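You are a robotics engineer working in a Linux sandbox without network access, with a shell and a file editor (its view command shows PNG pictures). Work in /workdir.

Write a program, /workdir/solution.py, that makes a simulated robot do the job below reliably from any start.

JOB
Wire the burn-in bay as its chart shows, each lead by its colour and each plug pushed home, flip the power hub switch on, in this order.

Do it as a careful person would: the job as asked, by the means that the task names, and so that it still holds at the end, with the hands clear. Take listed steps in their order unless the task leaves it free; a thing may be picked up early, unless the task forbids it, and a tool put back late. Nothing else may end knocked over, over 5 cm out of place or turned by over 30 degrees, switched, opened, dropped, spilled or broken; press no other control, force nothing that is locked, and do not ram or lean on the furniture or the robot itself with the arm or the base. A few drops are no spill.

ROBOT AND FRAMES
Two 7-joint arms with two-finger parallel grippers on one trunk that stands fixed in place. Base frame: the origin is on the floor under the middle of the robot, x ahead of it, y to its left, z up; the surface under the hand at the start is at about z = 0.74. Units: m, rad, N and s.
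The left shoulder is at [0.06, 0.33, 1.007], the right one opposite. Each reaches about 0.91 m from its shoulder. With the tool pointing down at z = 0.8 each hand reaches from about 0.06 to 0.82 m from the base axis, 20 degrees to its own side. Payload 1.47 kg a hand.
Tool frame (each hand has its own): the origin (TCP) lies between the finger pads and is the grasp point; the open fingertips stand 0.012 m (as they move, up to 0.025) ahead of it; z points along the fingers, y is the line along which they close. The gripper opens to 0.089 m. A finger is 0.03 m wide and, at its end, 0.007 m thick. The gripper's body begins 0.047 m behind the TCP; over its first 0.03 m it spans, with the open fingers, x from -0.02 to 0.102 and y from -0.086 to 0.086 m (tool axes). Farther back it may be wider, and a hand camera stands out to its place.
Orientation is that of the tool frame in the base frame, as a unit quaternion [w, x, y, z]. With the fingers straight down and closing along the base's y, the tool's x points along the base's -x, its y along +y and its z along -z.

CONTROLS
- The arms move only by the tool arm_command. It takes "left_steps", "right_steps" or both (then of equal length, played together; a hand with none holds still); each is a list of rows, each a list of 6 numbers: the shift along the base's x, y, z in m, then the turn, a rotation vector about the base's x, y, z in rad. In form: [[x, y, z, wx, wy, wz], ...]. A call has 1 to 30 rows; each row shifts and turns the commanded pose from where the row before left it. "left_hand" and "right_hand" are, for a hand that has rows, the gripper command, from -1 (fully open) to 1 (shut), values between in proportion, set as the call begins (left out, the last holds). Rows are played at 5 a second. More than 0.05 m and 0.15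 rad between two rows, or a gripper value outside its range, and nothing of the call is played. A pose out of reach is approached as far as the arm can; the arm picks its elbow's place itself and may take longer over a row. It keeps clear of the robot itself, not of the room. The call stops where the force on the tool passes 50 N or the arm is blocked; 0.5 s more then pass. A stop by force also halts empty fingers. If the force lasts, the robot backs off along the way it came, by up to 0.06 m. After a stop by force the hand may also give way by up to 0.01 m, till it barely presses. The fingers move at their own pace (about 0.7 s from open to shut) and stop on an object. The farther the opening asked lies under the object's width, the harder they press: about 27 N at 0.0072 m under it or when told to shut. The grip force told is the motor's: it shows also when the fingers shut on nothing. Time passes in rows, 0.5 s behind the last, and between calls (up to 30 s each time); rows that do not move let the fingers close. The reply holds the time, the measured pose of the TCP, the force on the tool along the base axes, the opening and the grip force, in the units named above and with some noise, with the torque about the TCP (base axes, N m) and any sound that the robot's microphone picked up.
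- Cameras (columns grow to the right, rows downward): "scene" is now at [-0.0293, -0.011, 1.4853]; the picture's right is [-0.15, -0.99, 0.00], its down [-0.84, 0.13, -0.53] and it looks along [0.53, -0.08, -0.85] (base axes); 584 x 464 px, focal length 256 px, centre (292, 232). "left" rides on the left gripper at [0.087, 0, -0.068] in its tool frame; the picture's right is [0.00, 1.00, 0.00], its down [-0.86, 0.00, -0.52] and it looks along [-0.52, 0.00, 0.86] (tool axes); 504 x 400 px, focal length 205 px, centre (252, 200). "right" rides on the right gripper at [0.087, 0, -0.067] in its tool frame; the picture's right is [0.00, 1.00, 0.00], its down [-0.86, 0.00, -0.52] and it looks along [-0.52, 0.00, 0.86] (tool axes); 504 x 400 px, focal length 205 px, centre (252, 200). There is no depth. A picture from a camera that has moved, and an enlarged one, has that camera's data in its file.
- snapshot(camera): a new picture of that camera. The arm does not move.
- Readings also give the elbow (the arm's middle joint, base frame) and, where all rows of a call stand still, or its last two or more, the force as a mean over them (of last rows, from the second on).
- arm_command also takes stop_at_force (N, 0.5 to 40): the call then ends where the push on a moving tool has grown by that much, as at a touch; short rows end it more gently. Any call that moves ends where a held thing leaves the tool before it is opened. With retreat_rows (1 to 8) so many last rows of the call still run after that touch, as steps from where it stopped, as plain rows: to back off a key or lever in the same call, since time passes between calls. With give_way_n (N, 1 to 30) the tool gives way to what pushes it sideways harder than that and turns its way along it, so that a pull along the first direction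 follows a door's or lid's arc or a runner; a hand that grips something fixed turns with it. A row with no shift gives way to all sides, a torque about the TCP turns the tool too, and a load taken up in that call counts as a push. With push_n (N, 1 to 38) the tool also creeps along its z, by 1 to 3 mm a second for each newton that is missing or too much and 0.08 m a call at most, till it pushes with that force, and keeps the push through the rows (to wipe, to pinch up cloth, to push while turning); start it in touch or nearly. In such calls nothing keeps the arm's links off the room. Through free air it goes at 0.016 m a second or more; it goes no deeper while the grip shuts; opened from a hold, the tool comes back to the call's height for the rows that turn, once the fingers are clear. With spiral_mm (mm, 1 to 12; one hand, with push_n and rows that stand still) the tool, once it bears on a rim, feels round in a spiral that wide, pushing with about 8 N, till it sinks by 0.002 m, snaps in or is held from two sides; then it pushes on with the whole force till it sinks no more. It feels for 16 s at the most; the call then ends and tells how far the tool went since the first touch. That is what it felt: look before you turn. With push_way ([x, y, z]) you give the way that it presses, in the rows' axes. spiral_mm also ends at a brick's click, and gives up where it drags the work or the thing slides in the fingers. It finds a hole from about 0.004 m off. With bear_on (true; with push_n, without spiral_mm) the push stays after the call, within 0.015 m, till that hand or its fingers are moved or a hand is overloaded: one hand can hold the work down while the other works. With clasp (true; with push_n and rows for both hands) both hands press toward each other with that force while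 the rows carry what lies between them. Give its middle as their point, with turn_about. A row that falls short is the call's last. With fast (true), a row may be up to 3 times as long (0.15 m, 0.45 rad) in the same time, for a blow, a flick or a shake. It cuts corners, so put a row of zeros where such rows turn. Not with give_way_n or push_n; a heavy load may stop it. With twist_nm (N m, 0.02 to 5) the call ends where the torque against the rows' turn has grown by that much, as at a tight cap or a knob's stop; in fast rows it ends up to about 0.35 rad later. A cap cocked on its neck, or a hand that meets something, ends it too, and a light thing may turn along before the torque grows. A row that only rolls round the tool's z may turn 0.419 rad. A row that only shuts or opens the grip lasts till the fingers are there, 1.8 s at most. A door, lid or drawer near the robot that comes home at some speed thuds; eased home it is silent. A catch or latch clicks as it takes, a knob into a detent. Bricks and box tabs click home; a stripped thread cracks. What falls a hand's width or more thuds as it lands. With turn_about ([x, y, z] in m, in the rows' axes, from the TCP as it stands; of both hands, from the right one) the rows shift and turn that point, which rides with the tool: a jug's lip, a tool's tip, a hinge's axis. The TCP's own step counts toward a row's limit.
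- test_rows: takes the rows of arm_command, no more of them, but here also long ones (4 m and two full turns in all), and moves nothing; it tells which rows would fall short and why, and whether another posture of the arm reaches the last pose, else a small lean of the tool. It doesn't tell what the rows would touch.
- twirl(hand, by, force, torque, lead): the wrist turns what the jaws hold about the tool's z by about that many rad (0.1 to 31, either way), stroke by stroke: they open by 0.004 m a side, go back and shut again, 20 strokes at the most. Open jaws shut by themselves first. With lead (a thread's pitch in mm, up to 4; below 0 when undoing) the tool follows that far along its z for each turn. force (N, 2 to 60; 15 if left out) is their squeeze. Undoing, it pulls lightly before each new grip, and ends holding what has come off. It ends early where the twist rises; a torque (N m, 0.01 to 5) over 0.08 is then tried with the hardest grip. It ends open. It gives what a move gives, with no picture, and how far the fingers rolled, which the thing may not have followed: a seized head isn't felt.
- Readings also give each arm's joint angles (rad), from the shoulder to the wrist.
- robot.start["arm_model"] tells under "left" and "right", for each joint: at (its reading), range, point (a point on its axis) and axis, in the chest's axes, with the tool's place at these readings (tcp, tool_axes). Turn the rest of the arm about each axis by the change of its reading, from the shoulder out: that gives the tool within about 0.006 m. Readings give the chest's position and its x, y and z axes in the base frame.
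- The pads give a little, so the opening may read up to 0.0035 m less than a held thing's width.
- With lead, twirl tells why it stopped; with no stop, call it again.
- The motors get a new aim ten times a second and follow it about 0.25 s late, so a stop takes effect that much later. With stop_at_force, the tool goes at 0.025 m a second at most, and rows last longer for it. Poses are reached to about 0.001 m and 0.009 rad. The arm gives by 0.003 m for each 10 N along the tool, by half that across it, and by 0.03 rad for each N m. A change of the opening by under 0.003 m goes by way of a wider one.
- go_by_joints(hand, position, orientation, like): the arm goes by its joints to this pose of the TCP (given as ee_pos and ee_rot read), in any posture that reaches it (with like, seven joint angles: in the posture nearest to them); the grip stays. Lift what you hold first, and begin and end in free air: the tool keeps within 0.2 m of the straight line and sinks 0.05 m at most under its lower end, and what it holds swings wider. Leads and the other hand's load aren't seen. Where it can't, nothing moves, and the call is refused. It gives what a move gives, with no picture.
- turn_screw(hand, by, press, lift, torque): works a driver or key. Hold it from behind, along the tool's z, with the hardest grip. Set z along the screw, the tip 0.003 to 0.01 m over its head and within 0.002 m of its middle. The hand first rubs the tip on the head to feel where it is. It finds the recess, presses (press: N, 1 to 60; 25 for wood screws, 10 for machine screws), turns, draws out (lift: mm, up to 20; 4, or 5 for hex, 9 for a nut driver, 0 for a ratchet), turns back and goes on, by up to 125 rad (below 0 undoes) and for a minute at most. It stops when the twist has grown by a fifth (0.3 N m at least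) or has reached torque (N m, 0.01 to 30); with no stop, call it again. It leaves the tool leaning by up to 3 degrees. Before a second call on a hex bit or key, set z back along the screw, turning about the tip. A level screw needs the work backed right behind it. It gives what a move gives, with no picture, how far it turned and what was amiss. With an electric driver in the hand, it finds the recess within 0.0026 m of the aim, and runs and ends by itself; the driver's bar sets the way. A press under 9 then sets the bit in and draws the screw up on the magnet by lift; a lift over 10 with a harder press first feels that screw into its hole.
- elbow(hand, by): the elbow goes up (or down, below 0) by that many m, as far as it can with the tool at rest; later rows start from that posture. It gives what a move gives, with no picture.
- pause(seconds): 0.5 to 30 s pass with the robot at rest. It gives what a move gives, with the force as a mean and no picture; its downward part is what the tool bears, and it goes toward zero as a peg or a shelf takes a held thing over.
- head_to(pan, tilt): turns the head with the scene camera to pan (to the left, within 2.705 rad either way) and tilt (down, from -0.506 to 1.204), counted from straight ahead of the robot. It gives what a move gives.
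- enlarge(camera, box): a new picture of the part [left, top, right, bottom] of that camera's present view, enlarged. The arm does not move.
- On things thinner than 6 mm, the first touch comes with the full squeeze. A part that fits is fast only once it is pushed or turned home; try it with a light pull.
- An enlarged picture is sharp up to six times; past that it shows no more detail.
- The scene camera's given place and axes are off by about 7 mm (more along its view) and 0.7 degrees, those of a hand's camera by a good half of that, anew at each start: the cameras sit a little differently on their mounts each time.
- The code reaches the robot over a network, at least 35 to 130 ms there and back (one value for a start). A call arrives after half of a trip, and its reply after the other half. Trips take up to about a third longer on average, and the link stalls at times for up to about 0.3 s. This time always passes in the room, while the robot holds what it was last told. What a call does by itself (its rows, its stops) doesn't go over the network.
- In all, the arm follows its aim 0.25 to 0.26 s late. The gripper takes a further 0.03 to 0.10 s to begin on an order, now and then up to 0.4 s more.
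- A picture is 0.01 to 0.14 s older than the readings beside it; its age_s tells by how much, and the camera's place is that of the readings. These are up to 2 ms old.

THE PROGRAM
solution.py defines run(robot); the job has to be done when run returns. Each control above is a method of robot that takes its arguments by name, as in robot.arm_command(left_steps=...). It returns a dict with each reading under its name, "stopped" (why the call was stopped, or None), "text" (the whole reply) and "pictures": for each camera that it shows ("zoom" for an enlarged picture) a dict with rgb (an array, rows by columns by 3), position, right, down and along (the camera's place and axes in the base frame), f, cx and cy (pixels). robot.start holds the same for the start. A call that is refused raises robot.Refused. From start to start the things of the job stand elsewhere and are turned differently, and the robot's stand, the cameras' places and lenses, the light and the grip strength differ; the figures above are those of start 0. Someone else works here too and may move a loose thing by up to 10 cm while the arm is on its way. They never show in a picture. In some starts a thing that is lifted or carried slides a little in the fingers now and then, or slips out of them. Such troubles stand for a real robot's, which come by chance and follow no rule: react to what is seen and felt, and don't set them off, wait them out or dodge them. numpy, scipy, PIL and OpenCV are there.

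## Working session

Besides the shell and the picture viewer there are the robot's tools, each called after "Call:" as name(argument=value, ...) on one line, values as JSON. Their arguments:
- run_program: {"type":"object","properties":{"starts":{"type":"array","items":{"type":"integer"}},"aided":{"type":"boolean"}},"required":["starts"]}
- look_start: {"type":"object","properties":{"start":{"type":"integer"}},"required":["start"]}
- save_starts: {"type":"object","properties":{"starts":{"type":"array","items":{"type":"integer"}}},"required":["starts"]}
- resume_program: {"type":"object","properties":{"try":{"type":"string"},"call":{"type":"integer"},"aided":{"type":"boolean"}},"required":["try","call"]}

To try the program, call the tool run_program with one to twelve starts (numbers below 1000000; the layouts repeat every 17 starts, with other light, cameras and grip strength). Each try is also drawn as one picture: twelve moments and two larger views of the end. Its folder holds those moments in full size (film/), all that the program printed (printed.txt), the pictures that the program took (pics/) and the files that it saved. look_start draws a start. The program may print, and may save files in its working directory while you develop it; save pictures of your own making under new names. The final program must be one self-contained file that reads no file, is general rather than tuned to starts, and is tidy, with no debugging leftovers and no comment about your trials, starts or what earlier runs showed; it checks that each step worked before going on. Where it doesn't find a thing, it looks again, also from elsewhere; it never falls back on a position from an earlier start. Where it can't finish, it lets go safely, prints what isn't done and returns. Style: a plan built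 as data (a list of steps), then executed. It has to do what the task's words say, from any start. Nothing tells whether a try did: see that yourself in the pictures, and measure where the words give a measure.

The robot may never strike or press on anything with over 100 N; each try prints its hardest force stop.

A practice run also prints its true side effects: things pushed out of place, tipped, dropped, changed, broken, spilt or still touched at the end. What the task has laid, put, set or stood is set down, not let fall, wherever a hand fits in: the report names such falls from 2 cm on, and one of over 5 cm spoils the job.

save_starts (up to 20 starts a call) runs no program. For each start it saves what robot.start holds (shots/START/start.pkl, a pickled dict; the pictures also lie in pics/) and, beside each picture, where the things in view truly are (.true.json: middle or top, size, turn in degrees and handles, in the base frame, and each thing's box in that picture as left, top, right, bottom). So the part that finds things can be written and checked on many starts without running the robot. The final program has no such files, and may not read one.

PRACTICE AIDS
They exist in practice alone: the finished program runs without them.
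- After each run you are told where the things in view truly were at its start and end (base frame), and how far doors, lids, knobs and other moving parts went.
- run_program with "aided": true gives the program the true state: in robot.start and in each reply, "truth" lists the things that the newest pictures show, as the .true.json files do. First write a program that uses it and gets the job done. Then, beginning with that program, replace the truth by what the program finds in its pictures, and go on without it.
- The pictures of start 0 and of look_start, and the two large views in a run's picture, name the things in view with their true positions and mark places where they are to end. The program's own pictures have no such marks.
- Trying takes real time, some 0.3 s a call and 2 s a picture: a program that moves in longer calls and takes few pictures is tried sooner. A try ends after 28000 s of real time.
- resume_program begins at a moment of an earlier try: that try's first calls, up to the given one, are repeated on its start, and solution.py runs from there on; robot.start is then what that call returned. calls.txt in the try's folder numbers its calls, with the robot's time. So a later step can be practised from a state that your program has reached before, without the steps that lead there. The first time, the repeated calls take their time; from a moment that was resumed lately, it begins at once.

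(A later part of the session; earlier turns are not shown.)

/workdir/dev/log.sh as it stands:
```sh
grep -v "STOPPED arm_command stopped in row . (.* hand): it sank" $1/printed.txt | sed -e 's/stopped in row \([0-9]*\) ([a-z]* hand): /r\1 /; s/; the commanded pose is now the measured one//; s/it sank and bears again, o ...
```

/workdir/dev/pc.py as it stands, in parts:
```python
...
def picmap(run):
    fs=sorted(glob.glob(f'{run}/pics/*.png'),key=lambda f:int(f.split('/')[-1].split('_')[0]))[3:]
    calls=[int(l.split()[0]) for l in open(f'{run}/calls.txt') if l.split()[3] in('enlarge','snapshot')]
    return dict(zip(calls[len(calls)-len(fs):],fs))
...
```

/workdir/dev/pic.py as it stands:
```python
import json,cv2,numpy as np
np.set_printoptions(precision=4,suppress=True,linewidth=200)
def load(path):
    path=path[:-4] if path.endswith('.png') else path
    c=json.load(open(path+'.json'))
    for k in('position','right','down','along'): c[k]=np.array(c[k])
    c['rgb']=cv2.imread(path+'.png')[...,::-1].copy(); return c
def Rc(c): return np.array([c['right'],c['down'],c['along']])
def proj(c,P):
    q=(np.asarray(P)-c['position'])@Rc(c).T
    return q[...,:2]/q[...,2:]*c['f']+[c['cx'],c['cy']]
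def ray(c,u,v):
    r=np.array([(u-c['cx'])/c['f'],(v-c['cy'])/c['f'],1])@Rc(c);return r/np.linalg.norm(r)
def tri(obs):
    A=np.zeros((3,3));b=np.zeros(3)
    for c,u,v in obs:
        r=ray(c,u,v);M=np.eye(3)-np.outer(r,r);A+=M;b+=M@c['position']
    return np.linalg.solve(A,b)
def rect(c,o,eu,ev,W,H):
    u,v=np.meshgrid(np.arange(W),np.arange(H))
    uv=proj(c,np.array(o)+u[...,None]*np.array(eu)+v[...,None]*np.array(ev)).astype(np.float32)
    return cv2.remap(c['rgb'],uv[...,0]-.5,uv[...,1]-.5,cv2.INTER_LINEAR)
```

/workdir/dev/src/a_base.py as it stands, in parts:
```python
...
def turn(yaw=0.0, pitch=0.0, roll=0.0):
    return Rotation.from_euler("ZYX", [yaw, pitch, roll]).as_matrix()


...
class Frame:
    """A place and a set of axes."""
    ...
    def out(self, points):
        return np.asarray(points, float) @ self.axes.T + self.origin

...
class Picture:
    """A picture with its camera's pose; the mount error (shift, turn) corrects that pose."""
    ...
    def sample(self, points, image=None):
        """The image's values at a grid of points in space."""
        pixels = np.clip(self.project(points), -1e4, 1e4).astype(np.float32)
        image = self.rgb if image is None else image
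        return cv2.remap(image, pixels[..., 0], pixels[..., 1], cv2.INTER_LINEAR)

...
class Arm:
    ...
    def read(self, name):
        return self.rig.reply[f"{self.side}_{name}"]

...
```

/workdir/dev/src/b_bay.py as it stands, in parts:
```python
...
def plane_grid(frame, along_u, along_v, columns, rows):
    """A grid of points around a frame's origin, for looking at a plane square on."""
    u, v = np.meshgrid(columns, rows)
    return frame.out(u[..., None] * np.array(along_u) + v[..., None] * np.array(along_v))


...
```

```bash
cd /workdir && sh dev/log.sh runs/009_start7 | grep -v "^\[.*\] sight\| check \|touch" | head -150
```

```text
[23 37s] true green plug [ 0.501 -0.172 0.746] 55 90 in hand [ 17.01 -13.204 -151.132]
[45 80s] stop 3 r18 force
[45 80s] level True 0.7403 0.7404 [0.1, 0.6, 1.4]
[49 85s] purple 2 [ 0.485 -0.097 0.745] -100.1423 black computer USB left 0
[52 88s] true purple plug [ 0.484 -0.096 0.744] -102 90 in hand [ 19.472 -0.267 -116.346]
[52 89s] seen [ 0.484 -0.096 0.745] -102.6484 [ 0. -0. 0.027]
[56 94s] grasped 0.0159 [ 19.322 0. -22.452]
[61 122s] true purple plug [0.452 0.152 0.78 ] -1 90 in hand [ 19.352 0.154 -22.739]
[61 122s] hold [-0.252 -0.22 0.509] [-0.108 -1.964 0. ] 0.9992
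[64 136s] pushed [ 1.145 -0.736 1.358] ['heard: snap'] r5 sank
[69 142s] purple 1 [0.46 0.015 0.745] -115.1423 drive dock USB left 0
[72 147s] true purple plug [0.461 0.015 0.744] -115 90 in hand [ 19.22 1.509 -117.469]
[72 148s] seen [0.461 0.015 0.745] -115.0868 [ 0. -0. 0.027]
[76 153s] grasped 0.016 [ 18.683 -0. -22.576]
[81 175s] true purple plug [0.452 0.213 0.778] -1 90 in hand [ 17.906 0.082 -22.972]
[81 176s] hold [ 0.216 -0.073 0.317] [ 0.038 0.703 -0. ] 0.9924
[84 190s] pushed [ 1.728 -0.065 1.124] ['heard: snap'] r5 sank
[89 197s] yellow 4 [0.401 0.109 0.746] -120.1423 black computer NET left 0
[92 201s] true yellow plug [0.398 0.107 0.748] -117 82 in hand [ 20.897 -1.24 -112.407]
[92 203s] seen [0.399 0.108 0.746] -116.6376 [ 0. -0. 0.021]
[96 209s] grasped 0.0153 [ 18.855 -0. -21.357]
[101 221s] true yellow plug [0.454 0.113 0.781] -1 82 in hand [ 20.182 -0.478 -19.722]
[101 222s] hold [-0.208 -0.028 0.972] [-0.019 9.892 -0. ] 0.9997
[104 247s] pushed [-2.373 0.47 3.274] [] r5 sank
[108 273s] pushed [-3.073 -1.03 1.574] [] None
yellow lead: the plug did not snap in
[111 282s] stop 4 r9 force
[116 293s] yellow 2 [0.447 0.068 0.746] -40.1423 black computer NET left 0
[119 297s] true yellow plug [0.444 0.068 0.748] -42 90 in hand [ 15.194 -1.971 -111.77 ]
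[119 299s] seen [0.444 0.068 0.746] -40.6529 [ 0. -0. 0.026]
[123 305s] grasped 0.0153 [ 18.746 0. -21.437]
[128 313s] true yellow plug [0.454 0.114 0.781] 0 90 in hand [ 18.7 0.114 -19.5 ]
[128 314s] hold [-3.481 0.248 3.157] [ 0.2 -1.442 0. ] 0.9841
[131 332s] pushed [-2.264 0.004 2.64 ] ['heard: snap'] r5 sank
[136 340s] yellow 3 [0.358 0.101 0.746] -115.1423 network switch 1 left 0
[139 344s] true yellow plug [0.354 0.099 0.746] -118 90 in hand [ 21.676 -2.608 -114.481]
[139 346s] seen [0.355 0.099 0.746] -118.4581 [0.265 0.05 0.026]
[144 356s] true yellow plug [0.354 0.099 0.746] -119 90 in hand [ 19.184 -1.532 -20.031]
[144 357s] hold [ 0.45 -0.221 -0.019] [-0.128 -0.517 -0. ] 0.9994
[145 368s] grasped 0.0161 [ 19.433 -0. -20.148]
[148 378s] stop 5.0 r5 force
yellow lead: the plug was held back or lost on the way
[149 384s] stop 4 r11 force
[154 393s] yellow 4 [0.375 0.08 0.746] -105.1423 network switch 1 left 0
[157 397s] true yellow plug [0.374 0.079 0.746] -106 90 in hand [ 18.799 -1.86 -113.168]
[157 398s] seen [0.373 0.079 0.746] -106.2707 [ 0.886 -0. 0.026]
[161 404s] STOPPED arm_command r1 the force on the tool passed its limit at 50 N (the readings are from after the stop)
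[161 404s] grasped 0.0155 [ 18.679 -0. -22.741]
[166 416s] true yellow plug [0.454 0.023 0.778] 0 90 in hand [ 18.944 -0.197 -21.264]
[166 417s] hold [-0.872 0.097 0.972] [ 0.227 -0.681 0. ] 0.9972
[169 430s] pushed [ 0.309 0.252 -0.521] ['heard: snap'] r5 sank
[174 437s] green 2 [ 0.537 -0.197 0.746] 49.8577 white computer NET right 0
[177 441s] tow 0.204 [ 0.415 -0.382 0.742] 0.8452 right [ 0.302 -0.334 0.742] 60.1653 -0.0025
[182 447s] pinch 0.0027 [ 0.415 -0.382 0.766]
[190 468s] green 2 [ 0.481 -0.203 0.746] 29.8577 network switch 3 right 0
[193 471s] true green plug [ 0.48 -0.203 0.746] 31 90 in hand [ 17.954 0.781 -114.089]
[193 473s] seen [ 0.479 -0.203 0.746] 30.6643 [ 7.789 -0.025 0.021]
[198 480s] true green plug [ 0.48 -0.203 0.746] 31 90 in hand [ 21.464 -0.723 -21.032]
[198 480s] hold [-0.298 -0.204 0.046] [-0.027 -0.59 -0. ] 0.9992
[199 482s] grasped 0.0151 [ 20.441 -0. -20.95 ]
[204 503s] true green plug [ 0.456 -0.05 0.78 ] 0 90 in hand [ 21.9 0.088 -20.7 ]
[204 503s] hold [-0.211 -0.872 0.463] [-0.112 -2.834 0. ] 0.9894
[207 517s] pushed [ 0.493 -0.3 2.349] ['heard: snap'] r5 sank
[212 523s] green 1 [ 0.534 -0.225 0.746] 4.8577 white computer NET right 0
[215 527s] tow 0.152 [ 0.365 -0.236 0.742] -0.2069 right [ 0.329 -0.271 0.742] 64.5948 0.0
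[219 534s] pinch 0.0028 [ 0.364 -0.236 0.766]
[227 555s] green 1 [ 0.322 -0.368 0.746] -90.1423 white computer NET right 0
[230 558s] true green plug [ 0.323 -0.366 0.746] -91 90 in hand [ 19.789 1.318 -115.619]
green lead: no plug lies where one seemed to
[233 565s] green 1 [ 0.322 -0.368 0.746] -90.1423 white computer NET right 3
[236 568s] true green plug [ 0.323 -0.366 0.746] -91 90 in hand [ 16.908 0.693 -115.072]
green lead: no plug lies where one seemed to
green lead: no loose green plug is in sight
green lead: no loose green plug is in sight
green lead: no loose green plug is in sight
green lead: no loose green plug is in sight
green lead: no loose green plug is in sight
green lead: no loose green plug is in sight
green lead: no loose green plug is in sight
[470 941s] red 2 [ 0.295 -0.039 0.746] -120.1423 black computer 12 V left 0
[473 945s] true red plug [ 0.296 -0.039 0.746] -118 90 in hand [ 18.599 1.908 -113.231]
[473 947s] seen [ 0.296 -0.039 0.746] -118.5143 [ 0. -0. 0.023]
[477 952s] grasped 0.012 [ 18.01 0. -20.727]
[482 968s] true red plug [0.453 0.075 0.78 ] 0 89 in hand [ 17.542 -0.1 -21.065]
[482 969s] hold [0.563 0.011 0.937] [-1.353 1.908 -0. ] 0.0
red lead: the plug is not between the fingers
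[488 981s] red 2 [ 0.263 -0.017 0.746] -95.1423 power hub A right 0
[491 985s] true red plug [ 0.262 -0.019 0.746] -97 90 in hand [ 19.891 -0.006 -113.544]
[491 986s] seen [ 0.262 -0.018 0.746] -96.7406 [ 0. -0. 0.023]
[495 991s] grasped 0.0121 [ 19.214 -0. -21.577]
[500 1009s] true red plug [ 0.454 -0.143 0.777] -1 90 in hand [ 19.845 -0.525 -21.86 ]
[500 1009s] hold [-0.178 -0.209 1.669] [ 0.38 -11.576 -0. ] 0.9529
[503 1027s] pushed [ 0.941 -0.343 3.891] ['heard: snap'] r5 sank
[508 1033s] red 1 [0.461 0.081 0.746] 39.8577 black computer 12 V left 0
[511 1036s] true red plug [0.46 0.08 0.746] 40 90 in hand [ 17.442 -0.366 -114.667]
[511 1037s] seen [0.458 0.079 0.746] 39.9129 [ 0. -0.005 0.018]
[516 1042s] true red plug [0.46 0.08 0.746] 40 90 in hand [ 19.737 0.598 -20.563]
[516 1042s] hold [ 0.221 -0.084 -0.002] [ 0.037 0.811 -0. ] 0.997
[517 1044s] grasped 0.0121 [ 18.663 0. -20.328]
[522 1055s] true red plug [0.454 0.077 0.779] 0 90 in hand [ 19.041 0.459 -20.363]
[522 1055s] hold [ 0.597 -0.14 -0.007] [0.251 2.016 0. ] 0.9088
[525 1070s] pushed [ 1.319 -0.296 0.806] ['heard: snap'] r5 sank
[530 1077s] orange 3 [ 0.343 -0.183 0.746] 49.8577 white computer 12 V right 0
[533 1080s] true orange plug [ 0.343 -0.183 0.746] 50 90 in hand [ 17.484 -0.747 -116.2 ]
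[533 1081s] seen [ 0.342 -0.184 0.746] 49.7648 [ 0. -0. 0.023]
[537 1086s] grasped 0.0121 [ 18.161 -0. -20.488]
[543 1109s] true orange plug [ 0.453 -0.351 0.779] 0 90 in hand [ 19.34 0.14 -20.061]
[543 1110s] hold [0.743 0.111 1.371] [ -1.365 -13.421 0. ] 0.8989
[546 1127s] pushed [ 1.756 -0.02 4.097] ['heard: snap'] r5 sank
[551 1133s] orange 1 [ 0.277 -0.151 0.746] 104.8577 power hub C right 0
[554 1136s] true orange plug [ 0.277 -0.151 0.746] 106 90 in hand [ 18.99 -1.005 -115.129]
[554 1137s] seen [ 0.276 -0.152 0.746] 106.3849 [ 0. -0. 0.023]
[558 1143s] grasped 0.0124 [ 18.815 0. -21.234]
[564 1158s] true orange plug [ 0.453 -0.218 0.778] 0 90 in hand [ 18.713 0.032 -21.775]
[564 1159s] hold [-0.065 -0.128 1.36 ] [ 0.3 -13.135 0. ] 0.8916
[567 1172s] pushed [1.086 0.224 4.292] ['heard: snap'] r5 sank
[581 1186s] green 1 [ 0.426 -0.417 0.746] -80.1423 white computer NET right 0
[584 1190s] tow 0.12 [ 0.383 -0.287 0.742] -0.9571 right [ 0.428 -0.177 0.742] 64.0977 0.0005
[588 1197s] pinch 0.0029 [ 0.383 -0.287 0.766]
[594 1225s] TEXT heard: pop
[596 1228s] green 1 [ 0.43 -0.341 0.746] -65.1423 white computer NET right 0
[599 1231s] true green plug [ 0.429 -0.338 0.747] -65 85 in hand [ 16.707 -1.207 -112.727]
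green lead: no plug lies where one seemed to
[602 1236s] green 1 [ 0.43 -0.341 0.746] -65.1423 white computer NET right 3
[605 1238s] true green plug [ 0.429 -0.338 0.747] -65 85 in hand [ 16.671 -0.116 -113.009]
green lead: no plug lies where one seemed to
green lead: no loose green plug is in sight
green lead: no loose green plug is in sight
green lead: no loose green plug is in sight
green lead: no loose green plug is in sight
green lead: no loose green plug is in sight
green lead: no loose green plug is in sight
green lead: no loose green plug is in sight
green lead: no loose green plug is in sight
green lead: no loose green plug is in sight
[914 1665s] green 1 [ 0.43 -0.341 0.746] -65.1423 white computer NET right 0
[917 1668s] true green plug [ 0.429 -0.338 0.747] -65 85 in hand [ 15.38 0.998 -113.7 ]
green lead: no plug lies where one seemed to
[920 1673s] green 1 [ 0.43 -0.341 0.746] -65.1423 white computer NET right 3
[923 1676s] true green plug [ 0.429 -0.338 0.747] -65 85 in hand [ 16.187 -0.861 -112.993]
green lead: no plug lies where one seemed to
green lead: no loose green plug is in sight
green lead: no loose green plug is in sight
green lead: no loose green plug is in sight
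green lead: no loose green plug is in sight
green lead: no loose green plug is in sight
green lead: no loose green plug is in sight
green lead: no loose green plug is in sight
green lead: no loose green plug is in sight
green lead: no loose green plug is in sight
```

View /workdir/runs/009_start7/film.png

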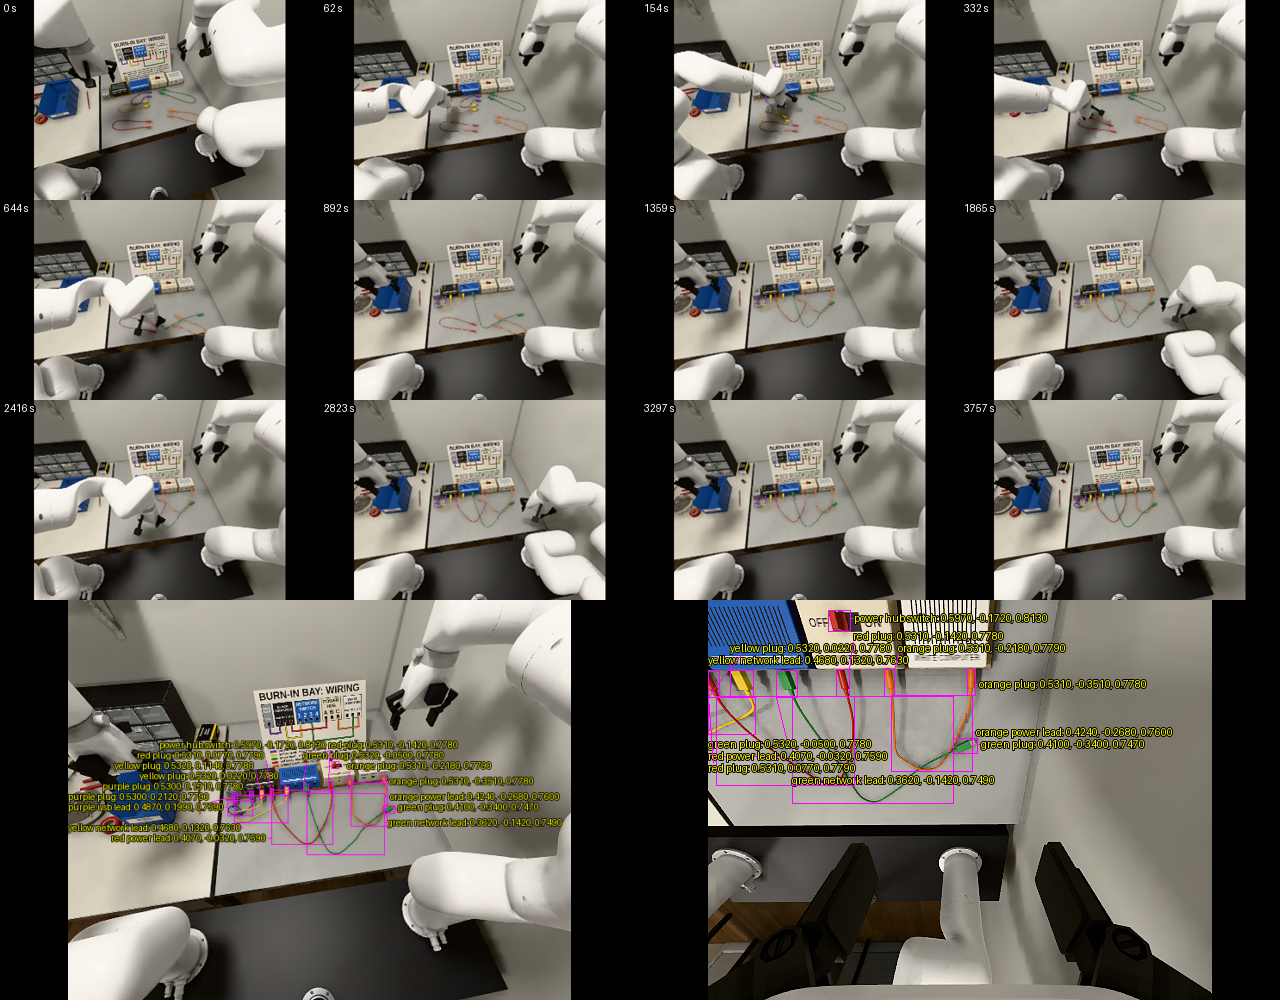

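```bash
cd /workdir && cat dev/pc.py dev/env.py dev/t_hover.py; python dev/pc.py 009_start7 230 599 482 101 128 160; ls runs/009_start7 | head; ls runs/009_start7/pics | head
```

```text
# pc.py run call... : montage of the pictures taken at these calls
import sys,glob,cv2,numpy as np
def picmap(run):
    fs=sorted(glob.glob(f'{run}/pics/*.png'),key=lambda f:int(f.split('/')[-1].split('_')[0]))[3:]
    calls=[int(l.split()[0]) for l in open(f'{run}/calls.txt') if l.split()[3] in('enlarge','snapshot')]
    return dict(zip(calls[len(calls)-len(fs):],fs))
if __name__=='__main__':
    ims=[]
    for a in sys.argv[1:]:
        if not a.isdigit(): pm=picmap('/workdir/runs/'+a);continue
        k=max(c for c in pm if c<=int(a));im=cv2.imread(pm[k])
        im=cv2.resize(im,(454,360),interpolation=cv2.INTER_AREA);cv2.putText(im,str(k),(4,18),0,0.6,(0,255,255),2);ims.append(im)
    k=min(4,len(ims))
    while len(ims)%k: ims.append(ims[0]*0)
    cv2.imwrite('/workdir/dev/g.png',np.vstack([np.hstack(ims[i:i+k]) for i in range(0,len(ims),k)]))
import sys,glob,time,json,pickle;sys.path.insert(0,'/workdir/dev')
from pic import load
exec(''.join(open(f).read() for f in sorted(glob.glob('/workdir/dev/src/*.py'))))
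np.set_printoptions(precision=4,suppress=True,linewidth=200)
KIND={'purple':'usb','yellow':'net','green':'net','red':'power','orange':'power'}
COL={'purple':(160,60,255),'yellow':(255,230,0),'green':(0,220,60),'red':(255,0,0),'orange':(255,140,0)}
def drawmap(m,plugs=(),traces=()):
    im=np.zeros(m.any.shape+(3,),np.float32)+40
    for c in HUES: im+=m.masks[c][...,None]*np.array(COL[c])*0.8
    im=np.clip(im,0,255).astype(np.uint8)
    px=lambda p:tuple(int(round(v)) for v in m.frame.into(p)[:2]/m.CELL)
    for f in plugs: cv2.arrowedLine(im,px(f.out([-BODY,0,0])),px(f.out([0.015,0,0])),(255,255,255),1,tipLength=0.2)
    for t in traces:
        for p in t[::2]: cv2.circle(im,px(p),1,(0,255,255),-1)
    return np.ascontiguousarray(im.transpose(1,0,2)[::-1,::-1])
def drawfit(pic,fr,shape):
    im=(255*(pic.rgb/255)**0.7).astype(np.uint8)
    for part in plug_parts(shape):
        cv2.polylines(im,[cv2.convexHull(np.round(pic.project(fr.out(part))*16).astype(np.int32))],True,(0,255,255),1,cv2.LINE_AA,4)
    return im
exec(open('/workdir/dev/env.py').read())
import re
def picmap(run):
    m={};k=0
    for l in open(f'/workdir/runs/{run}/calls.txt'):
        n,_,_,c=l.split()[:4]
        if c in('enlarge','snapshot'): m[int(n)]=int(n)+k+1;k+=1
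    return m
for run in ('008_start1','008_start12'):
    log=open(f'/workdir/runs/{run}/printed.txt').read().splitlines();err={};side=None
    fs=sorted(glob.glob(f'/workdir/runs/{run}/pics/*.json'),key=lambda f:int(f.split('/')[-1].split('_')[0]))[3:]
    calls=[int(l.split()[0]) for l in open(f'/workdir/runs/{run}/calls.txt') if l.split()[3] in('enlarge','snapshot')]
    pm=dict(zip(calls,fs));seated=[]
    for i,l in enumerate(log):
        m=re.match(r'.* sight (\w+) .*\[(.*)\] \[(.*)\]',l)
        if m: err[m[1]]=np.array(m[3].split(),float)/1000;bay=Frame(np.array(m[2].split(),float)/1000,np.eye(3))
        m=re.search(r' (left|right) \d$',l)
        if m: side=m[1]
        m=re.match(r'\[(\d+) .*true (\w+) plug \[(.*?)\] (\S+) (\S+) in hand \[(.*)\]',l)
        if m and ' seen ' in log[i+1] and int(m[1])<450:
            p=Picture(load(pm[int(m[1])][:-5]),side,err[side]);c=m[2];sh=SHAPES[KIND[c]];t=Frame(np.array(m[3].split(),float),turn(np.radians(float(m[4]))))
            t0=time.time();b=BenchMap(p,bay,[]);out=[]
            for sc,g in b.plugs(c,sh):
                f,fill=fit_plug(p,c,sh,g,(0.004,0.004,0.0005,0.15,0.01));out.append(f'{sc:.2f} {(t.into(f.origin)[:2]*1000).round(1)} {np.degrees(wrap(f.yaw-t.yaw)):.0f} fill {fill:.2f} |')
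            print(m[1],c,*out,round(time.time()-t0,1))
calls.txt
film
film.png
pics
printed.txt
solution.py
000_left.json
000_left.png
000_right.json
000_right.png
000_scene.json
000_scene.png
005_scene.json
005_scene.png
006_zoom.json
006_zoom.png
```

View /workdir/dev/g.png

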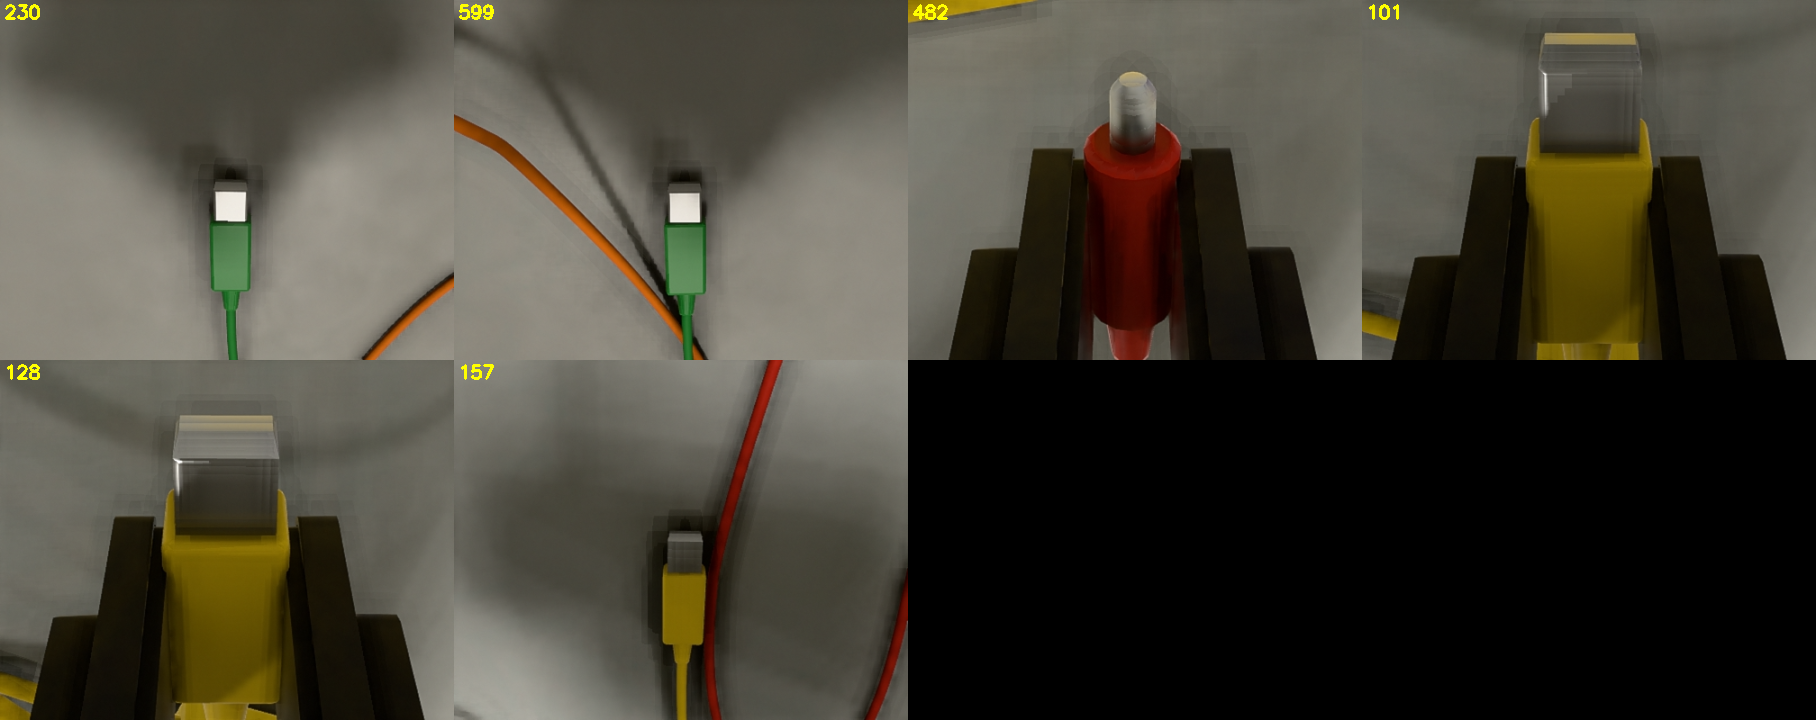

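```bash
cd /workdir && sh dev/log.sh runs/009_start14 | grep -v "^\[.*\] sight\| check \|touch" | cut -c1-130 | sed -e 's/\[\([0-9]*\) [0-9]*s\]/\1/' | head -125
```

```text
48 stop 3 r18 force
48 level True 0.7402 0.7395 [0.0, 0.6, 0.8]
52 purple 2 [ 0.493 -0.015 0.745] -85.0996 black computer USB left 0
55 true purple plug [ 0.492 -0.015 0.744] -87 90 in hand [ 17.67 -2.202 -116.696]
55 seen [ 0.492 -0.015 0.744] -86.6738 [ 0. -0. 0.027]
59 grasped 0.0161 [ 18.388 0. -22.679]
64 true purple plug [0.453 0.149 0.779] 0 90 in hand [ 18.401 -0.417 -23.001]
64 hold [ 0.067 -0.698 -0.359] [-0.086 1.208 -0. ] 0.9872
67 pushed [ 1.53 -0.398 0.766] ['heard: snap'] r5 sank
72 purple 1 [0.497 0.083 0.745] -65.0996 drive dock USB left 0
75 true purple plug [0.494 0.083 0.744] -68 90 in hand [ 18.561 -1.944 -115.619]
75 seen [0.495 0.082 0.745] -68.6478 [ 0. -0. 0.027]
79 grasped 0.0163 [ 17.874 -0. -23.204]
84 true purple plug [0.453 0.211 0.78 ] 0 90 in hand [ 17.406 0.57 -23.07 ]
84 hold [-0.382 0.485 1.75 ] [-0.084 -4.372 0. ] 0.8828
87 pushed [0.938 1.386 3.426] ['heard: snap'] r5 sank
92 yellow 2 [ 0.454 -0.042 0.746] -80.0996 black computer NET left 0
95 true yellow plug [ 0.453 -0.042 0.746] -79 90 in hand [ 17.996 -0.846 -113.6 ]
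95 seen [ 0.453 -0.043 0.746] -79.0674 [ 0. -0. 0.026]
99 grasped 0.0149 [ 18.722 0. -21.248]
104 true yellow plug [0.454 0.114 0.778] 0 90 in hand [ 18.158 -0.179 -21.137]
104 hold [-1.8 0.394 1.969] [ 0.604 -7.395 0. ] 0.988
107 pushed [0.056 0.446 4.389] ['heard: snap'] r5 sank
112 yellow 2 [ 0.409 -0.017 0.746] -60.0996 network switch 1 left 0
115 true yellow plug [ 0.407 -0.018 0.746] -61 90 in hand [ 18.712 -1.825 -114.578]
115 seen [ 0.407 -0.018 0.746] -61.264 [ 0. -0. 0.026]
119 grasped 0.0152 [ 18.399 -0. -21.623]
124 true yellow plug [0.454 0.021 0.779] 0 90 in hand [ 18.201 -0.185 -20.9 ]
124 hold [-1.966 0.36 2.076] [ 0.561 -7.129 -0. ] 0.9844
127 pushed [-0.365 1.102 4.261] ['heard: snap'] r5 sank
132 green 2 [ 0.406 -0.181 0.746] 69.9004 white computer NET right 0
135 true green plug [ 0.405 -0.181 0.746] 70 90 in hand [ 18.583 -0.704 -114.338]
135 seen [ 0.405 -0.182 0.746] 69.7311 [ 0. -0. 0.026]
139 grasped 0.0152 [ 18.901 -0. -20.796]
145 true green plug [ 0.454 -0.315 0.779] 0 90 in hand [ 19.381 -0.541 -20.222]
145 hold [-0.157 -0.199 0.4 ] [-0.086 -2.971 0. ] 0.9854
148 pushed [0.712 0.593 2.172] ['heard: snap'] r5 sank
153 green 1 [ 0.371 -0.202 0.746] 79.9004 network switch 3 right 0
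156 true green plug [ 0.371 -0.2 0.746] 80 90 in hand [ 21.683 0.012 -114.167]
156 seen [ 0.371 -0.2 0.746] 80.0132 [ 0. -0. 0.026]
160 grasped 0.0147 [ 18.55 0. -21.534]
165 true green plug [ 0.453 -0.051 0.778] 0 90 in hand [ 18.784 -0.295 -21.026]
165 hold [-0.34 -0.329 0.555] [-0.078 -2.784 0. ] 0.9905
168 pushed [0.521 0.367 2.047] ['heard: snap'] r5 sank
173 red 2 [0.233 0.01 0.746] -90.0996 power hub A right 0
176 true red plug [0.232 0.009 0.746] -91 90 in hand [ 20.157 -0.814 -114.776]
176 seen [0.232 0.009 0.746] -91.2252 [ 0. -0. 0.023]
180 grasped 0.012 [ 18.491 -0. -21.53 ]
185 true red plug [ 0.454 -0.143 0.779] 0 90 in hand [ 18.543 0.163 -21.063]
185 hold [-0.175 -0.069 2.56 ] [ 0.454 -15.559 0. ] 0.9363
188 pushed [0.636 0.421 4.906] ['heard: snap'] r5 sank
193 red 1 [ 0.496 -0.151 0.746] -40.0996 black computer 12 V left 0
196 tow 0.08 [ 0.418 -0.093 0.742] -0.5332 right [ 0.383 -0.129 0.742] 47.3773 0.0005
199 stop 5 r5 force
200 pinch 0.0001 [ 0.418 -0.093 0.768]
red lead: the fingers do not hold the cable alone
204 red 1 [ 0.498 -0.151 0.746] -45.0996 black computer 12 V left 1
207 tow 0.1 [ 0.403 -0.084 0.742] -0.4038 right [ 0.368 -0.119 0.742] 59.7592 0.0
211 pinch 0.0027 [ 0.403 -0.084 0.767]
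219 red 1 [ 0.49 -0.138 0.746] -15.0996 black computer 12 V left 1
222 true red plug [ 0.486 -0.137 0.746] -16 90 in hand [ 13.866 0.804 -114.256]
222 seen [ 0.486 -0.138 0.746] -16.9925 [5.976 0.015 0.023]
227 true red plug [ 0.494 -0.134 0.746] -15 90 in hand [ 24.559 6.4 -20.255]
227 hold [-0.721 7.252 0.1 ] [15.746 2.073 0. ] 0.9814
228 grasped 0.0118 [ 17.723 0. -20.306]
230 stop 5.0 r2 force
red lead: the plug was held back or lost on the way
236 red 1 [ 0.499 -0.138 0.746] 4.9004 black computer 12 V left 3
239 tow 0.04 [ 0.441 -0.141 0.742] 0.1605 right [ 0.396 -0.163 0.742] 65.4159 0.0035
243 pinch 0.0027 [ 0.441 -0.141 0.766]
245 stop 5.0 r2 force
251 red 1 [ 0.501 -0.137 0.746] 9.9004 black computer 12 V left 3
254 tow 0.06 [ 0.423 -0.145 0.742] 0.2145 right [ 0.389 -0.185 0.742] 62.5069 0.0045
258 pinch 0.0027 [ 0.423 -0.145 0.766]
260 stop 5.0 r2 force
266 red 2 [ 0.501 -0.138 0.746] -20.0996 black computer 12 V left 5
269 tow 0.096 [ 0.394 -0.098 0.742] -0.2508 right [ 0.359 -0.133 0.742] 59.0048 0.0
273 pinch 0.003 [ 0.395 -0.099 0.766]
281 red 2 [ 0.481 -0.136 0.746] -10.0996 black computer 12 V left 1
284 true red plug [ 0.479 -0.136 0.746] -12 90 in hand [ 15.884 -0.784 -113.665]
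284 seen [ 0.479 -0.137 0.746] -5.1946 [0. 0.01 0.023]
289 true red plug [ 0.483 -0.135 0.746] -9 90 in hand [ 21.479 3.511 -20.519]
289 hold [ 2.947 -3.177 0.239] [-0.819 1.618 -0. ] 0.9128
291 true red plug [ 0.485 -0.137 0.746] -9 90 in hand [ 21.753 3.795 -20.524]
291 hold [0.486 3.41 0.102] [ 6.768 2.222 -0. ] 0.9759
292 grasped 0.0119 [ 18.475 0. -20.21 ]
297 true red plug [0.458 0.076 0.78 ] 0 90 in hand [ 23.057 0.376 -20.845]
297 hold [ 2.639 -0.464 -2.351] [0.229 0.022 0. ] 0.917
300 pushed [-1.08 -1.516 -0.171] ['heard: snap'] r5 sank
304 TEXT heard: pop
305 orange 3 [ 0.342 -0.226 0.746] 94.9004 white computer 12 V right 0
308 true orange plug [ 0.34 -0.225 0.746] 97 90 in hand [ 19.325 2.065 -114.463]
308 seen [ 0.34 -0.226 0.746] 96.4312 [ 0. -0. 0.023]
312 grasped 0.0119 [ 18.76 0. -21.022]
318 true orange plug [ 0.453 -0.352 0.778] 0 90 in hand [ 19.341 -0.481 -20.96 ]
318 hold [ 0.229 -0.202 1.461] [ -0.763 -12.417 0. ] 0.9506
321 pushed [0.403 0.08 4.283] ['heard: snap'] r5 sank
326 orange 2 [ 0.273 -0.249 0.746] 109.9004 power hub C right 0
329 true orange plug [ 0.272 -0.249 0.746] 109 90 in hand [ 18.15 0.12 -114.7 ]
329 seen [ 0.272 -0.249 0.746] 109.1894 [ 0. -0. 0.023]
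334 grasped 0.0118 [ 18.537 -0. -21.466]
340 true orange plug [ 0.454 -0.218 0.778] 0 90 in hand [ 19.843 0.36 -21.26 ]
340 hold [ 0.075 -0.281 1.392] [ -0.059 -11.625 0. ] 0.9311
343 pushed [0.125 0.521 4.235] ['heard: snap'] r5 sank
358 red 1 [0.488 0.073 0.746] 139.9004 power hub A right 0
red lead: the cable offers no hold
359 red 1 [0.488 0.073 0.746] 139.9004 power hub A right 1
red lead: the cable offers no hold
360 red 1 [0.488 0.073 0.746] 139.9004 power hub A right 2
red lead: the cable offers no hold
361 red 1 [0.488 0.073 0.746] 139.9004 power hub A right 3
red lead: the cable offers no hold
362 red 1 [0.488 0.073 0.746] 139.9004 power hub A right 4
red lead: the cable offers no hold
363 red 1 [0.488 0.073 0.746] 139.9004 power hub A right 5
red lead: the cable offers no hold
367 red 3 [ 0.493 -0.051 0.746] 19.9004 power hub A right 0
red lead: no plug lies where one seemed to
374 red 1 [0.52 0.079 0.746] 44.9004 power hub A right 0
377 tow 0.108 [ 0.434 -0.008 0.742] 1.442 right [0.349 0.077 0.742] -0.0 0.0
red lead: the cable is not where it was
380 red 1 [0.52 0.079 0.746] 44.9004 power hub A right 1
383 tow 0.124 [0.408 0.033 0.742] -0.2246 left [0.328 0.033 0.742] -0.0 0.0
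red lead: the cable is not where it was
386 red 1 [0.52 0.079 0.746] 44.9004 power hub A right 2
```

```bash
cd /workdir && for r in 1 12; do sh dev/log.sh runs/009_start$r | grep -v "^\[.*\] sight\| check \|touch\| true \|grasped" | cut -c1-130 | sed -e 's/\[\([0-9]*\) [0-9]*s\]/\1/'; done
```

```text
45 stop 3 r17 force
45 level True 0.7401 0.739 [0.3, 0.2, 0.0]
49 purple 2 [0.504 0.044 0.744] -74.9892 drive dock USB left 0
52 seen [0.504 0.045 0.744] -78.496 [ 0. -0. 0.027]
61 hold [-0.481 0.172 0.487] [-0.032 -1.05 0. ] 0.9995
64 pushed [1.672 0.483 1.964] ['heard: snap'] r5 sank
69 purple 1 [0.46 0.073 0.744] -69.9892 black computer USB left 0
72 seen [0.459 0.073 0.744] -74.5208 [ 0. -0. 0.027]
81 hold [-0.625 0.456 0.624] [ 0.14 -1.231 -0. ] 0.9994
84 pushed [ 0.973 -0.206 1.445] ['heard: snap'] r5 sank
89 yellow 2 [ 0.396 -0.131 0.746] -84.9892 black computer NET left 0
92 seen [ 0.394 -0.13 0.746] -89.4401 [ 0. -0. 0.026]
101 hold [-0.286 0.25 0.215] [ 0.077 -1.176 0. ] 0.9997
104 pushed [ 0.6 -0.317 1.277] ['heard: snap'] r5 sank
109 yellow 1 [ 0.36 -0.117 0.746] -84.9892 network switch 1 left 0
112 seen [ 0.357 -0.116 0.746] -88.0271 [ 0. -0. 0.026]
121 hold [-0.314 0.307 0.546] [ 0.072 -3.855 -0. ] 0.9998
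124 pushed [ 1.257 -0.162 2.3 ] ['heard: snap'] r5 sank
129 green 2 [ 0.483 -0.181 0.746] 80.0108 white computer NET right 0
132 seen [ 0.482 -0.179 0.746] 82.3798 [ 0. -0. 0.026]
142 hold [-0.181 0.417 0.32 ] [ 1.169 -1.597 0. ] 0.9837
145 pushed [0.264 0.697 1.178] ['heard: snap'] r5 sank
150 green 1 [ 0.447 -0.184 0.746] 75.0108 network switch 3 right 0
153 seen [ 0.446 -0.183 0.746] 78.3615 [ 0. -0. 0.026]
162 hold [-0.114 0.518 1.073] [ 1.488 -1.87 0. ] 0.985
165 pushed [0.191 1.671 2.354] ['heard: snap'] r5 sank
170 red 2 [ 0.296 -0.051 0.746] -84.9892 power hub A right 0
173 seen [ 0.296 -0.052 0.746] -86.0428 [ 0. -0. 0.023]
183 hold [-0.197 -0.707 1.211] [ -0.265 -10.694 0. ] 0.9634
186 pushed [0.833 0.063 3.416] ['heard: snap'] r5 sank
191 red 1 [ 0.408 -0.113 0.746] -79.9892 black computer 12 V left 0
194 seen [ 0.408 -0.113 0.746] -82.1275 [ 0. -0.03 0.023]
199 hold [17.336 -1.044 0.159] [2.712 0.283 0. ] 0.999
201 hold [ 6.5 -4.038 0.059] [-6.873 -0.019 0. ] 0.9984
203 hold [ 1.541 -0.832 0.017] [-1.67 0.117 0. ] 0.9912
red lead: the fingers do not hold the plug squarely
208 stop 4 r1 force
213 red 1 [ 0.425 -0.139 0.746] -74.9892 black computer 12 V left 0
red lead: no plug lies where one seemed to
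219 red 1 [ 0.425 -0.139 0.746] -74.9892 black computer 12 V left 3
red lead: no plug lies where one seemed to
228 red 1 [0.573 0.345 0.746] -174.9892 black computer 12 V left 0
red lead: the cable offers no hold
233 red 1 [0.573 0.345 0.746] -174.9892 black computer 12 V left 1
red lead: the cable offers no hold
238 red 1 [0.574 0.345 0.746] -174.9892 black computer 12 V left 2
red lead: the cable offers no hold
243 red 1 [0.574 0.345 0.746] -174.9892 black computer 12 V left 3
red lead: the cable offers no hold
248 red 1 [0.573 0.345 0.746] -174.9892 black computer 12 V left 4
red lead: the cable offers no hold
253 red 1 [0.574 0.345 0.746] -174.9892 black computer 12 V left 5
red lead: the cable offers no hold
270 red 1 [ 0.413 -0.101 0.746] 110.0108 black computer 12 V left 1
red lead: no plug lies where one seemed to
296 red 1 [ 0.414 -0.101 0.746] 110.0108 black computer 12 V left 2
299 tow 0.056 [ 0.399 -0.162 0.742] 0.3617 right [ 0.315 -0.15 0.742] 51.3195 -0.012
303 pinch 0.0035 [ 0.399 -0.162 0.766]
305 stop 5.0 r2 force
311 orange 5 [ 0.369 -0.106 0.746] 100.0108 power hub C right 0
314 seen [ 0.368 -0.105 0.746] 101.6469 [ 0. -0. 0.023]
323 hold [0.536 0.016 1.089] [-0.546 -9.199 0. ] 0.9524
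326 pushed [0.647 0.337 3.012] ['heard: snap'] r5 sank
331 orange 3 [ 0.492 -0.121 0.746] 85.0108 white computer 12 V right 0
334 seen [ 0.49 -0.121 0.746] 86.6978 [70.794 -0.025 0.023]
339 hold [ 22.467 -10.999 0.104] [-8.707 -0.357 0. ] 0.9637
341 hold [24.732 -5.587 0.118] [-3.481 -0.405 0. ] 0.9447
343 hold [21.685 -6.462 0.083] [-2.236 -0.939 0. ] 0.9803
orange lead: the fingers do not hold the plug squarely
345 stop 4.0 r7 force
346 stop 5.0 r6 force
351 orange 2 [ 0.521 -0.053 0.746] 75.0108 white computer 12 V right 0
354 seen [ 0.522 -0.056 0.746] 68.351 [54.832 -0.005 0.023]
359 hold [ 0.037 -0.335 0.041] [-0.023 0.571 0. ] 0.9758
362 stop 5.0 r4 force
orange lead: the plug was held back or lost on the way
363 stop 4 r11 force
368 orange 4 [ 0.509 -0.054 0.746] 70.0108 white computer 12 V right 1
371 seen [ 0.505 -0.056 0.746] 73.6599 [ 0.624 -0.015 0.023]
376 hold [ 0.159 -0.042 0.002] [0.282 0.61 0. ] 0.9992
380 stop 5.0 r18 force
orange lead: the plug was held back or lost on the way
381 stop 4 r10 force
386 orange 3 [ 0.531 -0.182 0.746] 60.0108 white computer 12 V right 0
389 seen [ 0.528 -0.181 0.746] 62.9561 [0. 0.015 0.023]
392 stop 5 r5 force
394 hold [-1.85 -3.074 0.056] [ 0.652 0.152 -0. ] 0.9978
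orange lead: the fingers do not hold the plug squarely
396 stop 4 r1 force
401 orange 2 [ 0.533 -0.18 0.746] 60.0108 white computer 12 V right 1
404 seen [ 0.529 -0.181 0.746] 63.4707 [0. 0.01 0.023]
407 stop 5 r5 force
409 hold [-1.56 -0.895 0.078] [ 0.703 -0.267 0. ] 0.999
413 stop 5.0 r11 force
orange lead: the plug was held back or lost on the way
414 stop 4 r10 force
419 orange 3 [ 0.562 -0.289 0.746] 25.0108 white computer 12 V right 0
422 tow 0.096 [ 0.461 -0.341 0.742] 0.4615 right [ 0.425 -0.305 0.742] 60.5164 -0.001
427 pinch 0.003 [ 0.461 -0.341 0.766]
435 orange 1 [ 0.538 -0.285 0.746] 10.0108 white computer 12 V right 0
438 seen [ 0.535 -0.284 0.746] 11.5611 [20.454 0.015 0.018]
443 hold [0.213 0.361 0.066] [0.782 0.303 0. ] 0.9992
450 hold [-0.318 -0.725 0.953] [-0.443 -8.975 0. ] 0.9462
453 pushed [ 0.038 -0.586 3.369] ['heard: snap'] r5 sank
471 stop 18 r11 force
480 stop 18 r10 force
485 red 1 [ 0.353 -0.134 0.746] 100.0108 black computer 12 V left 0
488 seen [ 0.351 -0.133 0.746] 102.9312 [ 0. -0. 0.023]
497 hold [-0.022 0.474 -0.112] [-0.376 1.954 0. ] 0.9134
500 pushed [0.013 0.324 0.203] ['heard: snap'] r5 sank
521 stop 4.0 r2 force
522 stop 5.0 r1 force
537 knob 1950.4979 -0.0014
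541 TEXT heard: click
541 switch [ 0. -0.015 -0. ] ['heard: snap', 'heard: click'] [0.3, 5.0, -0.5]
545 knob 1951.3881 0.0146
The bay is wired and the power hub is on.
45 stop 3 r18 force
45 level True 0.7401 0.7398 [-0.3, 0.3, -0.5]
49 purple 2 [ 0.496 -0.005 0.745] -120.1099 drive dock USB left 0
52 seen [ 0.496 -0.005 0.744] -119.9573 [ 0. -0. 0.027]
61 hold [ 0.429 -0.439 -0.161] [-0.172 -1.322 0. ] 0.9969
64 pushed [2.835 0.15 3.569] ['heard: snap'] r5 sank
69 purple 1 [0.483 0.129 0.745] -90.1099 black computer USB left 0
72 seen [0.482 0.127 0.744] -92.7471 [ 0. -0. 0.027]
81 hold [-0.327 -0.348 0.703] [-0.176 -2.343 0. ] 0.9981
84 pushed [ 1.279 -0.36 1.938] ['heard: snap'] r5 sank
89 yellow 2 [ 0.489 -0.077 0.746] -90.1099 black computer NET left 0
92 seen [ 0.489 -0.078 0.746] -93.2493 [ 0. -0. 0.026]
101 hold [-0.442 0.116 0.471] [-0.045 -2.08 -0. ] 0.9998
104 pushed [1.811 1.224 2.541] ['heard: snap'] r5 sank
109 yellow 2 [ 0.443 -0.054 0.746] -95.1099 network switch 1 left 0
112 seen [ 0.441 -0.055 0.746] -99.1721 [ 0. -0. 0.026]
121 hold [-1.268 0.532 0.032] [ 0.667 -1.388 -0. ] 0.9874
124 pushed [-0.019 0.301 0.866] ['heard: snap'] r5 sank
129 green 2 [ 0.538 -0.222 0.746] 104.8901 network switch 3 right 0
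132 seen [ 0.534 -0.22 0.746] 109.1589 [ 0. -0. 0.026]
141 hold [-1.22 0.435 1.142] [ 0.567 -4.334 -0. ] 0.9666
144 pushed [-0.003 1.382 3.286] ['heard: snap'] r5 sank
149 green 1 [ 0.584 -0.203 0.746] 34.8901 white computer NET right 0
152 tow 0.048 [ 0.528 -0.238 0.742] 0.4006 right [ 0.472 -0.295 0.742] 63.5759 0.0
156 pinch 0.0038 [ 0.528 -0.238 0.765]
164 green 1 [ 0.539 -0.279 0.746] 4.8901 white computer NET right 0
167 seen [ 0.536 -0.277 0.746] 8.0848 [ 0. -0. 0.026]
177 hold [-0.456 0.343 1.889] [ 1.13 -5.798 0. ] 0.9789
180 pushed [1.369 0.815 3.634] ['heard: snap'] r5 sank
185 red 2 [0.3 0.013 0.746] -70.1099 power hub A right 0
188 seen [0.298 0.013 0.746] -73.1365 [ 0. -0. 0.023]
191 stop 5 r5 force
197 hold [-0.855 -0.001 1.316] [-0.987 -6.58 0. ] 0.9557
200 pushed [0.482 0.746 1.983] ['heard: snap'] r5 sank
205 red 1 [ 0.484 -0.049 0.746] -20.1099 black computer 12 V left 0
208 seen [ 0.48 -0.047 0.746] -17.6017 [ 0. -0.015 0.023]
213 hold [ 0.607 -0.354 0.034] [-0.391 0.252 -0. ] 0.9823
219 hold [0.718 0.129 0.335] [-1.026 0.919 0. ] 0.9621
222 pushed [ 1.757 -0.034 0.419] ['heard: snap'] r5 sank
227 orange 2 [ 0.383 -0.025 0.746] 84.8901 power hub C right 0
230 seen [ 0.387 -0.031 0.746] 77.5188 [40.358 0.03 0.023]
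233 stop 5 r5 force
orange lead: the fingers came down on something
237 orange 2 [ 0.386 -0.024 0.746] 79.8901 power hub C right 1
240 seen [ 0.387 -0.03 0.746] 81.043 [53.667 0.035 0.023]
243 stop 5 r5 force
245 hold [-28.916 -5.068 0.316] [-40.409 -0.943 0. ] 0.9421
247 hold [-2.396 -1.336 0.168] [14.311 1.968 0. ] 0.9512
249 hold [-2.961 -1.868 0.128] [7.269 1.656 0. ] 0.9815
orange lead: the fingers do not hold the plug squarely
251 stop 4 r1 force
253 stop 4.0 r10 force
254 stop 5.0 r9 force
257 TEXT heard: pop
259 orange 4 [ 0.374 -0.061 0.746] 89.8901 power hub C right 0
262 seen [ 0.374 -0.062 0.746] 90.4403 [54.284 0.045 0.023]
265 stop 5 r5 force
267 hold [-34.374 1.888 -0.024] [-36.105 -0.772 0. ] 0.0
orange lead: the plug is not between the fingers
271 orange 4 [ 0.367 -0.092 0.746] 99.8901 power hub C right 0
274 seen [ 0.367 -0.093 0.746] 99.5587 [0. 0.005 0.023]
279 hold [-0.141 -0.567 -0.026] [-0.338 0.238 0. ] 0.9992
285 hold [1.361 0.037 1.651] [-2.042 -9.001 0. ] 0.9597
288 pushed [1.887 0.3 2.717] ['heard: snap'] r5 sank
293 orange 6 [ 0.446 -0.149 0.746] 114.8901 white computer 12 V right 0
296 seen [ 0.442 -0.149 0.746] 119.7477 [ 0. -0.01 0.023]
301 hold [4.452 0.554 0.072] [-0.668 -0.139 0. ] 0.9993
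303 hold [ 0.603 -1.948 0.168] [-1.602 -1.168 0. ] 0.9985
310 hold [ 1.292 -0.093 1.428] [-0.051 12.492 0. ] 0.8753
313 pushed [-0.511 0.209 -3.804] ['heard: snap'] r5 sank
334 stop 4.0 r2 force
335 stop 5.0 r1 force
340 red 1 [ 0.517 -0.184 0.746] -50.1099 power hub A right 0
343 seen [ 0.515 -0.182 0.746] -50.9902 [ 0. -0. 0.023]
352 hold [ 0.628 -0.071 1.391] [ -1.068 -10.553 0. ] 0.943
355 pushed [1.666 0.362 4.142] ['heard: snap'] r5 sank
370 knob 1948.5195 -0.0013
374 TEXT heard: click
374 switch [-0. -0.015 0.001] ['heard: snap', 'heard: click'] [1.1, 6.5, 0.7]
378 knob 1957.2979 0.0145
The bay is wired and the power hub is on.
```

```bash
cd /workdir; cat > dev/sv.py <<'EOF'
# sv.py run [lo hi]: top-down rectified montage of scene surveys (call numbers lo..hi)
import sys,re
exec(open('/workdir/dev/env.py').read())
from pc import picmap
def calib(run):
    err={};bay=None
    for l in open(f'/workdir/runs/{run}/printed.txt'):
        m=re.match(r'.* sight (\w+) .*\[(.*)\] \[(.*)\]',l)
        if m: err[m[1]]=np.array(m[3].split(),float)/1000;bay=Frame(np.array(m[2].split(),float)/1000,np.eye(3))
        m=re.match(r'.* calib (\w+) \[(.*)\]',l)
        if m: err[m[1]]=np.array(m[2].split(),float)/1000
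        m=re.match(r'.* bay \[(.*)\]',l)
        if m: v=np.array(m[1].split(),float)/1000;bay=Frame(v[:3],turn(v[3]))
    return bay,err
if __name__=='__main__':
    run=sys.argv[1];bay,err=calib(run);pm=picmap('/workdir/runs/'+run)
    log=open(f'/workdir/runs/{run}/printed.txt').read()
    calls=[int(m) for m in re.findall(r'\[(\d+) \d+s\] (?:purple|yellow|green|red|orange) ',log)]
    if len(sys.argv)==4 and int(sys.argv[3])-int(sys.argv[2])>0 and 'x' not in sys.argv: calls=[c for c in calls if int(sys.argv[2])<=c<=int(sys.argv[3])]
    elif len(sys.argv)>2: calls=[int(a) for a in sys.argv[2:] if a.isdigit()]
    ims=[];S=0.00135
    for c in calls[:16]:
        k=max(q for q in pm if q<=c);p=Picture(load(pm[k][:-4]),'scene',err['scene'])
        pts=plane_grid(Frame(bay.out([0,0,-0.034]),bay.axes),[0,-1,0],[-1,0,0],np.arange(-0.45,0.28,S),np.arange(-0.04,0.37,S))
        im=(255*(p.sample(pts)/255)**0.8).astype(np.uint8)[...,::-1].copy();cv2.putText(im,str(k),(4,im.shape[0]-8),0,0.6,(0,255,255),2);ims.append(im)
    k=min(3,len(ims))
    while len(ims)%k: ims.append(ims[0]*0)
    cv2.imwrite('/workdir/dev/g.png',np.vstack([np.hstack(ims[i:i+k]) for i in range(0,len(ims),k)]))
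EOF
python dev/sv.py 009_start14 52 72 92 112 132 153 173 193 219 251 305 358
```

```text
(no output)
```

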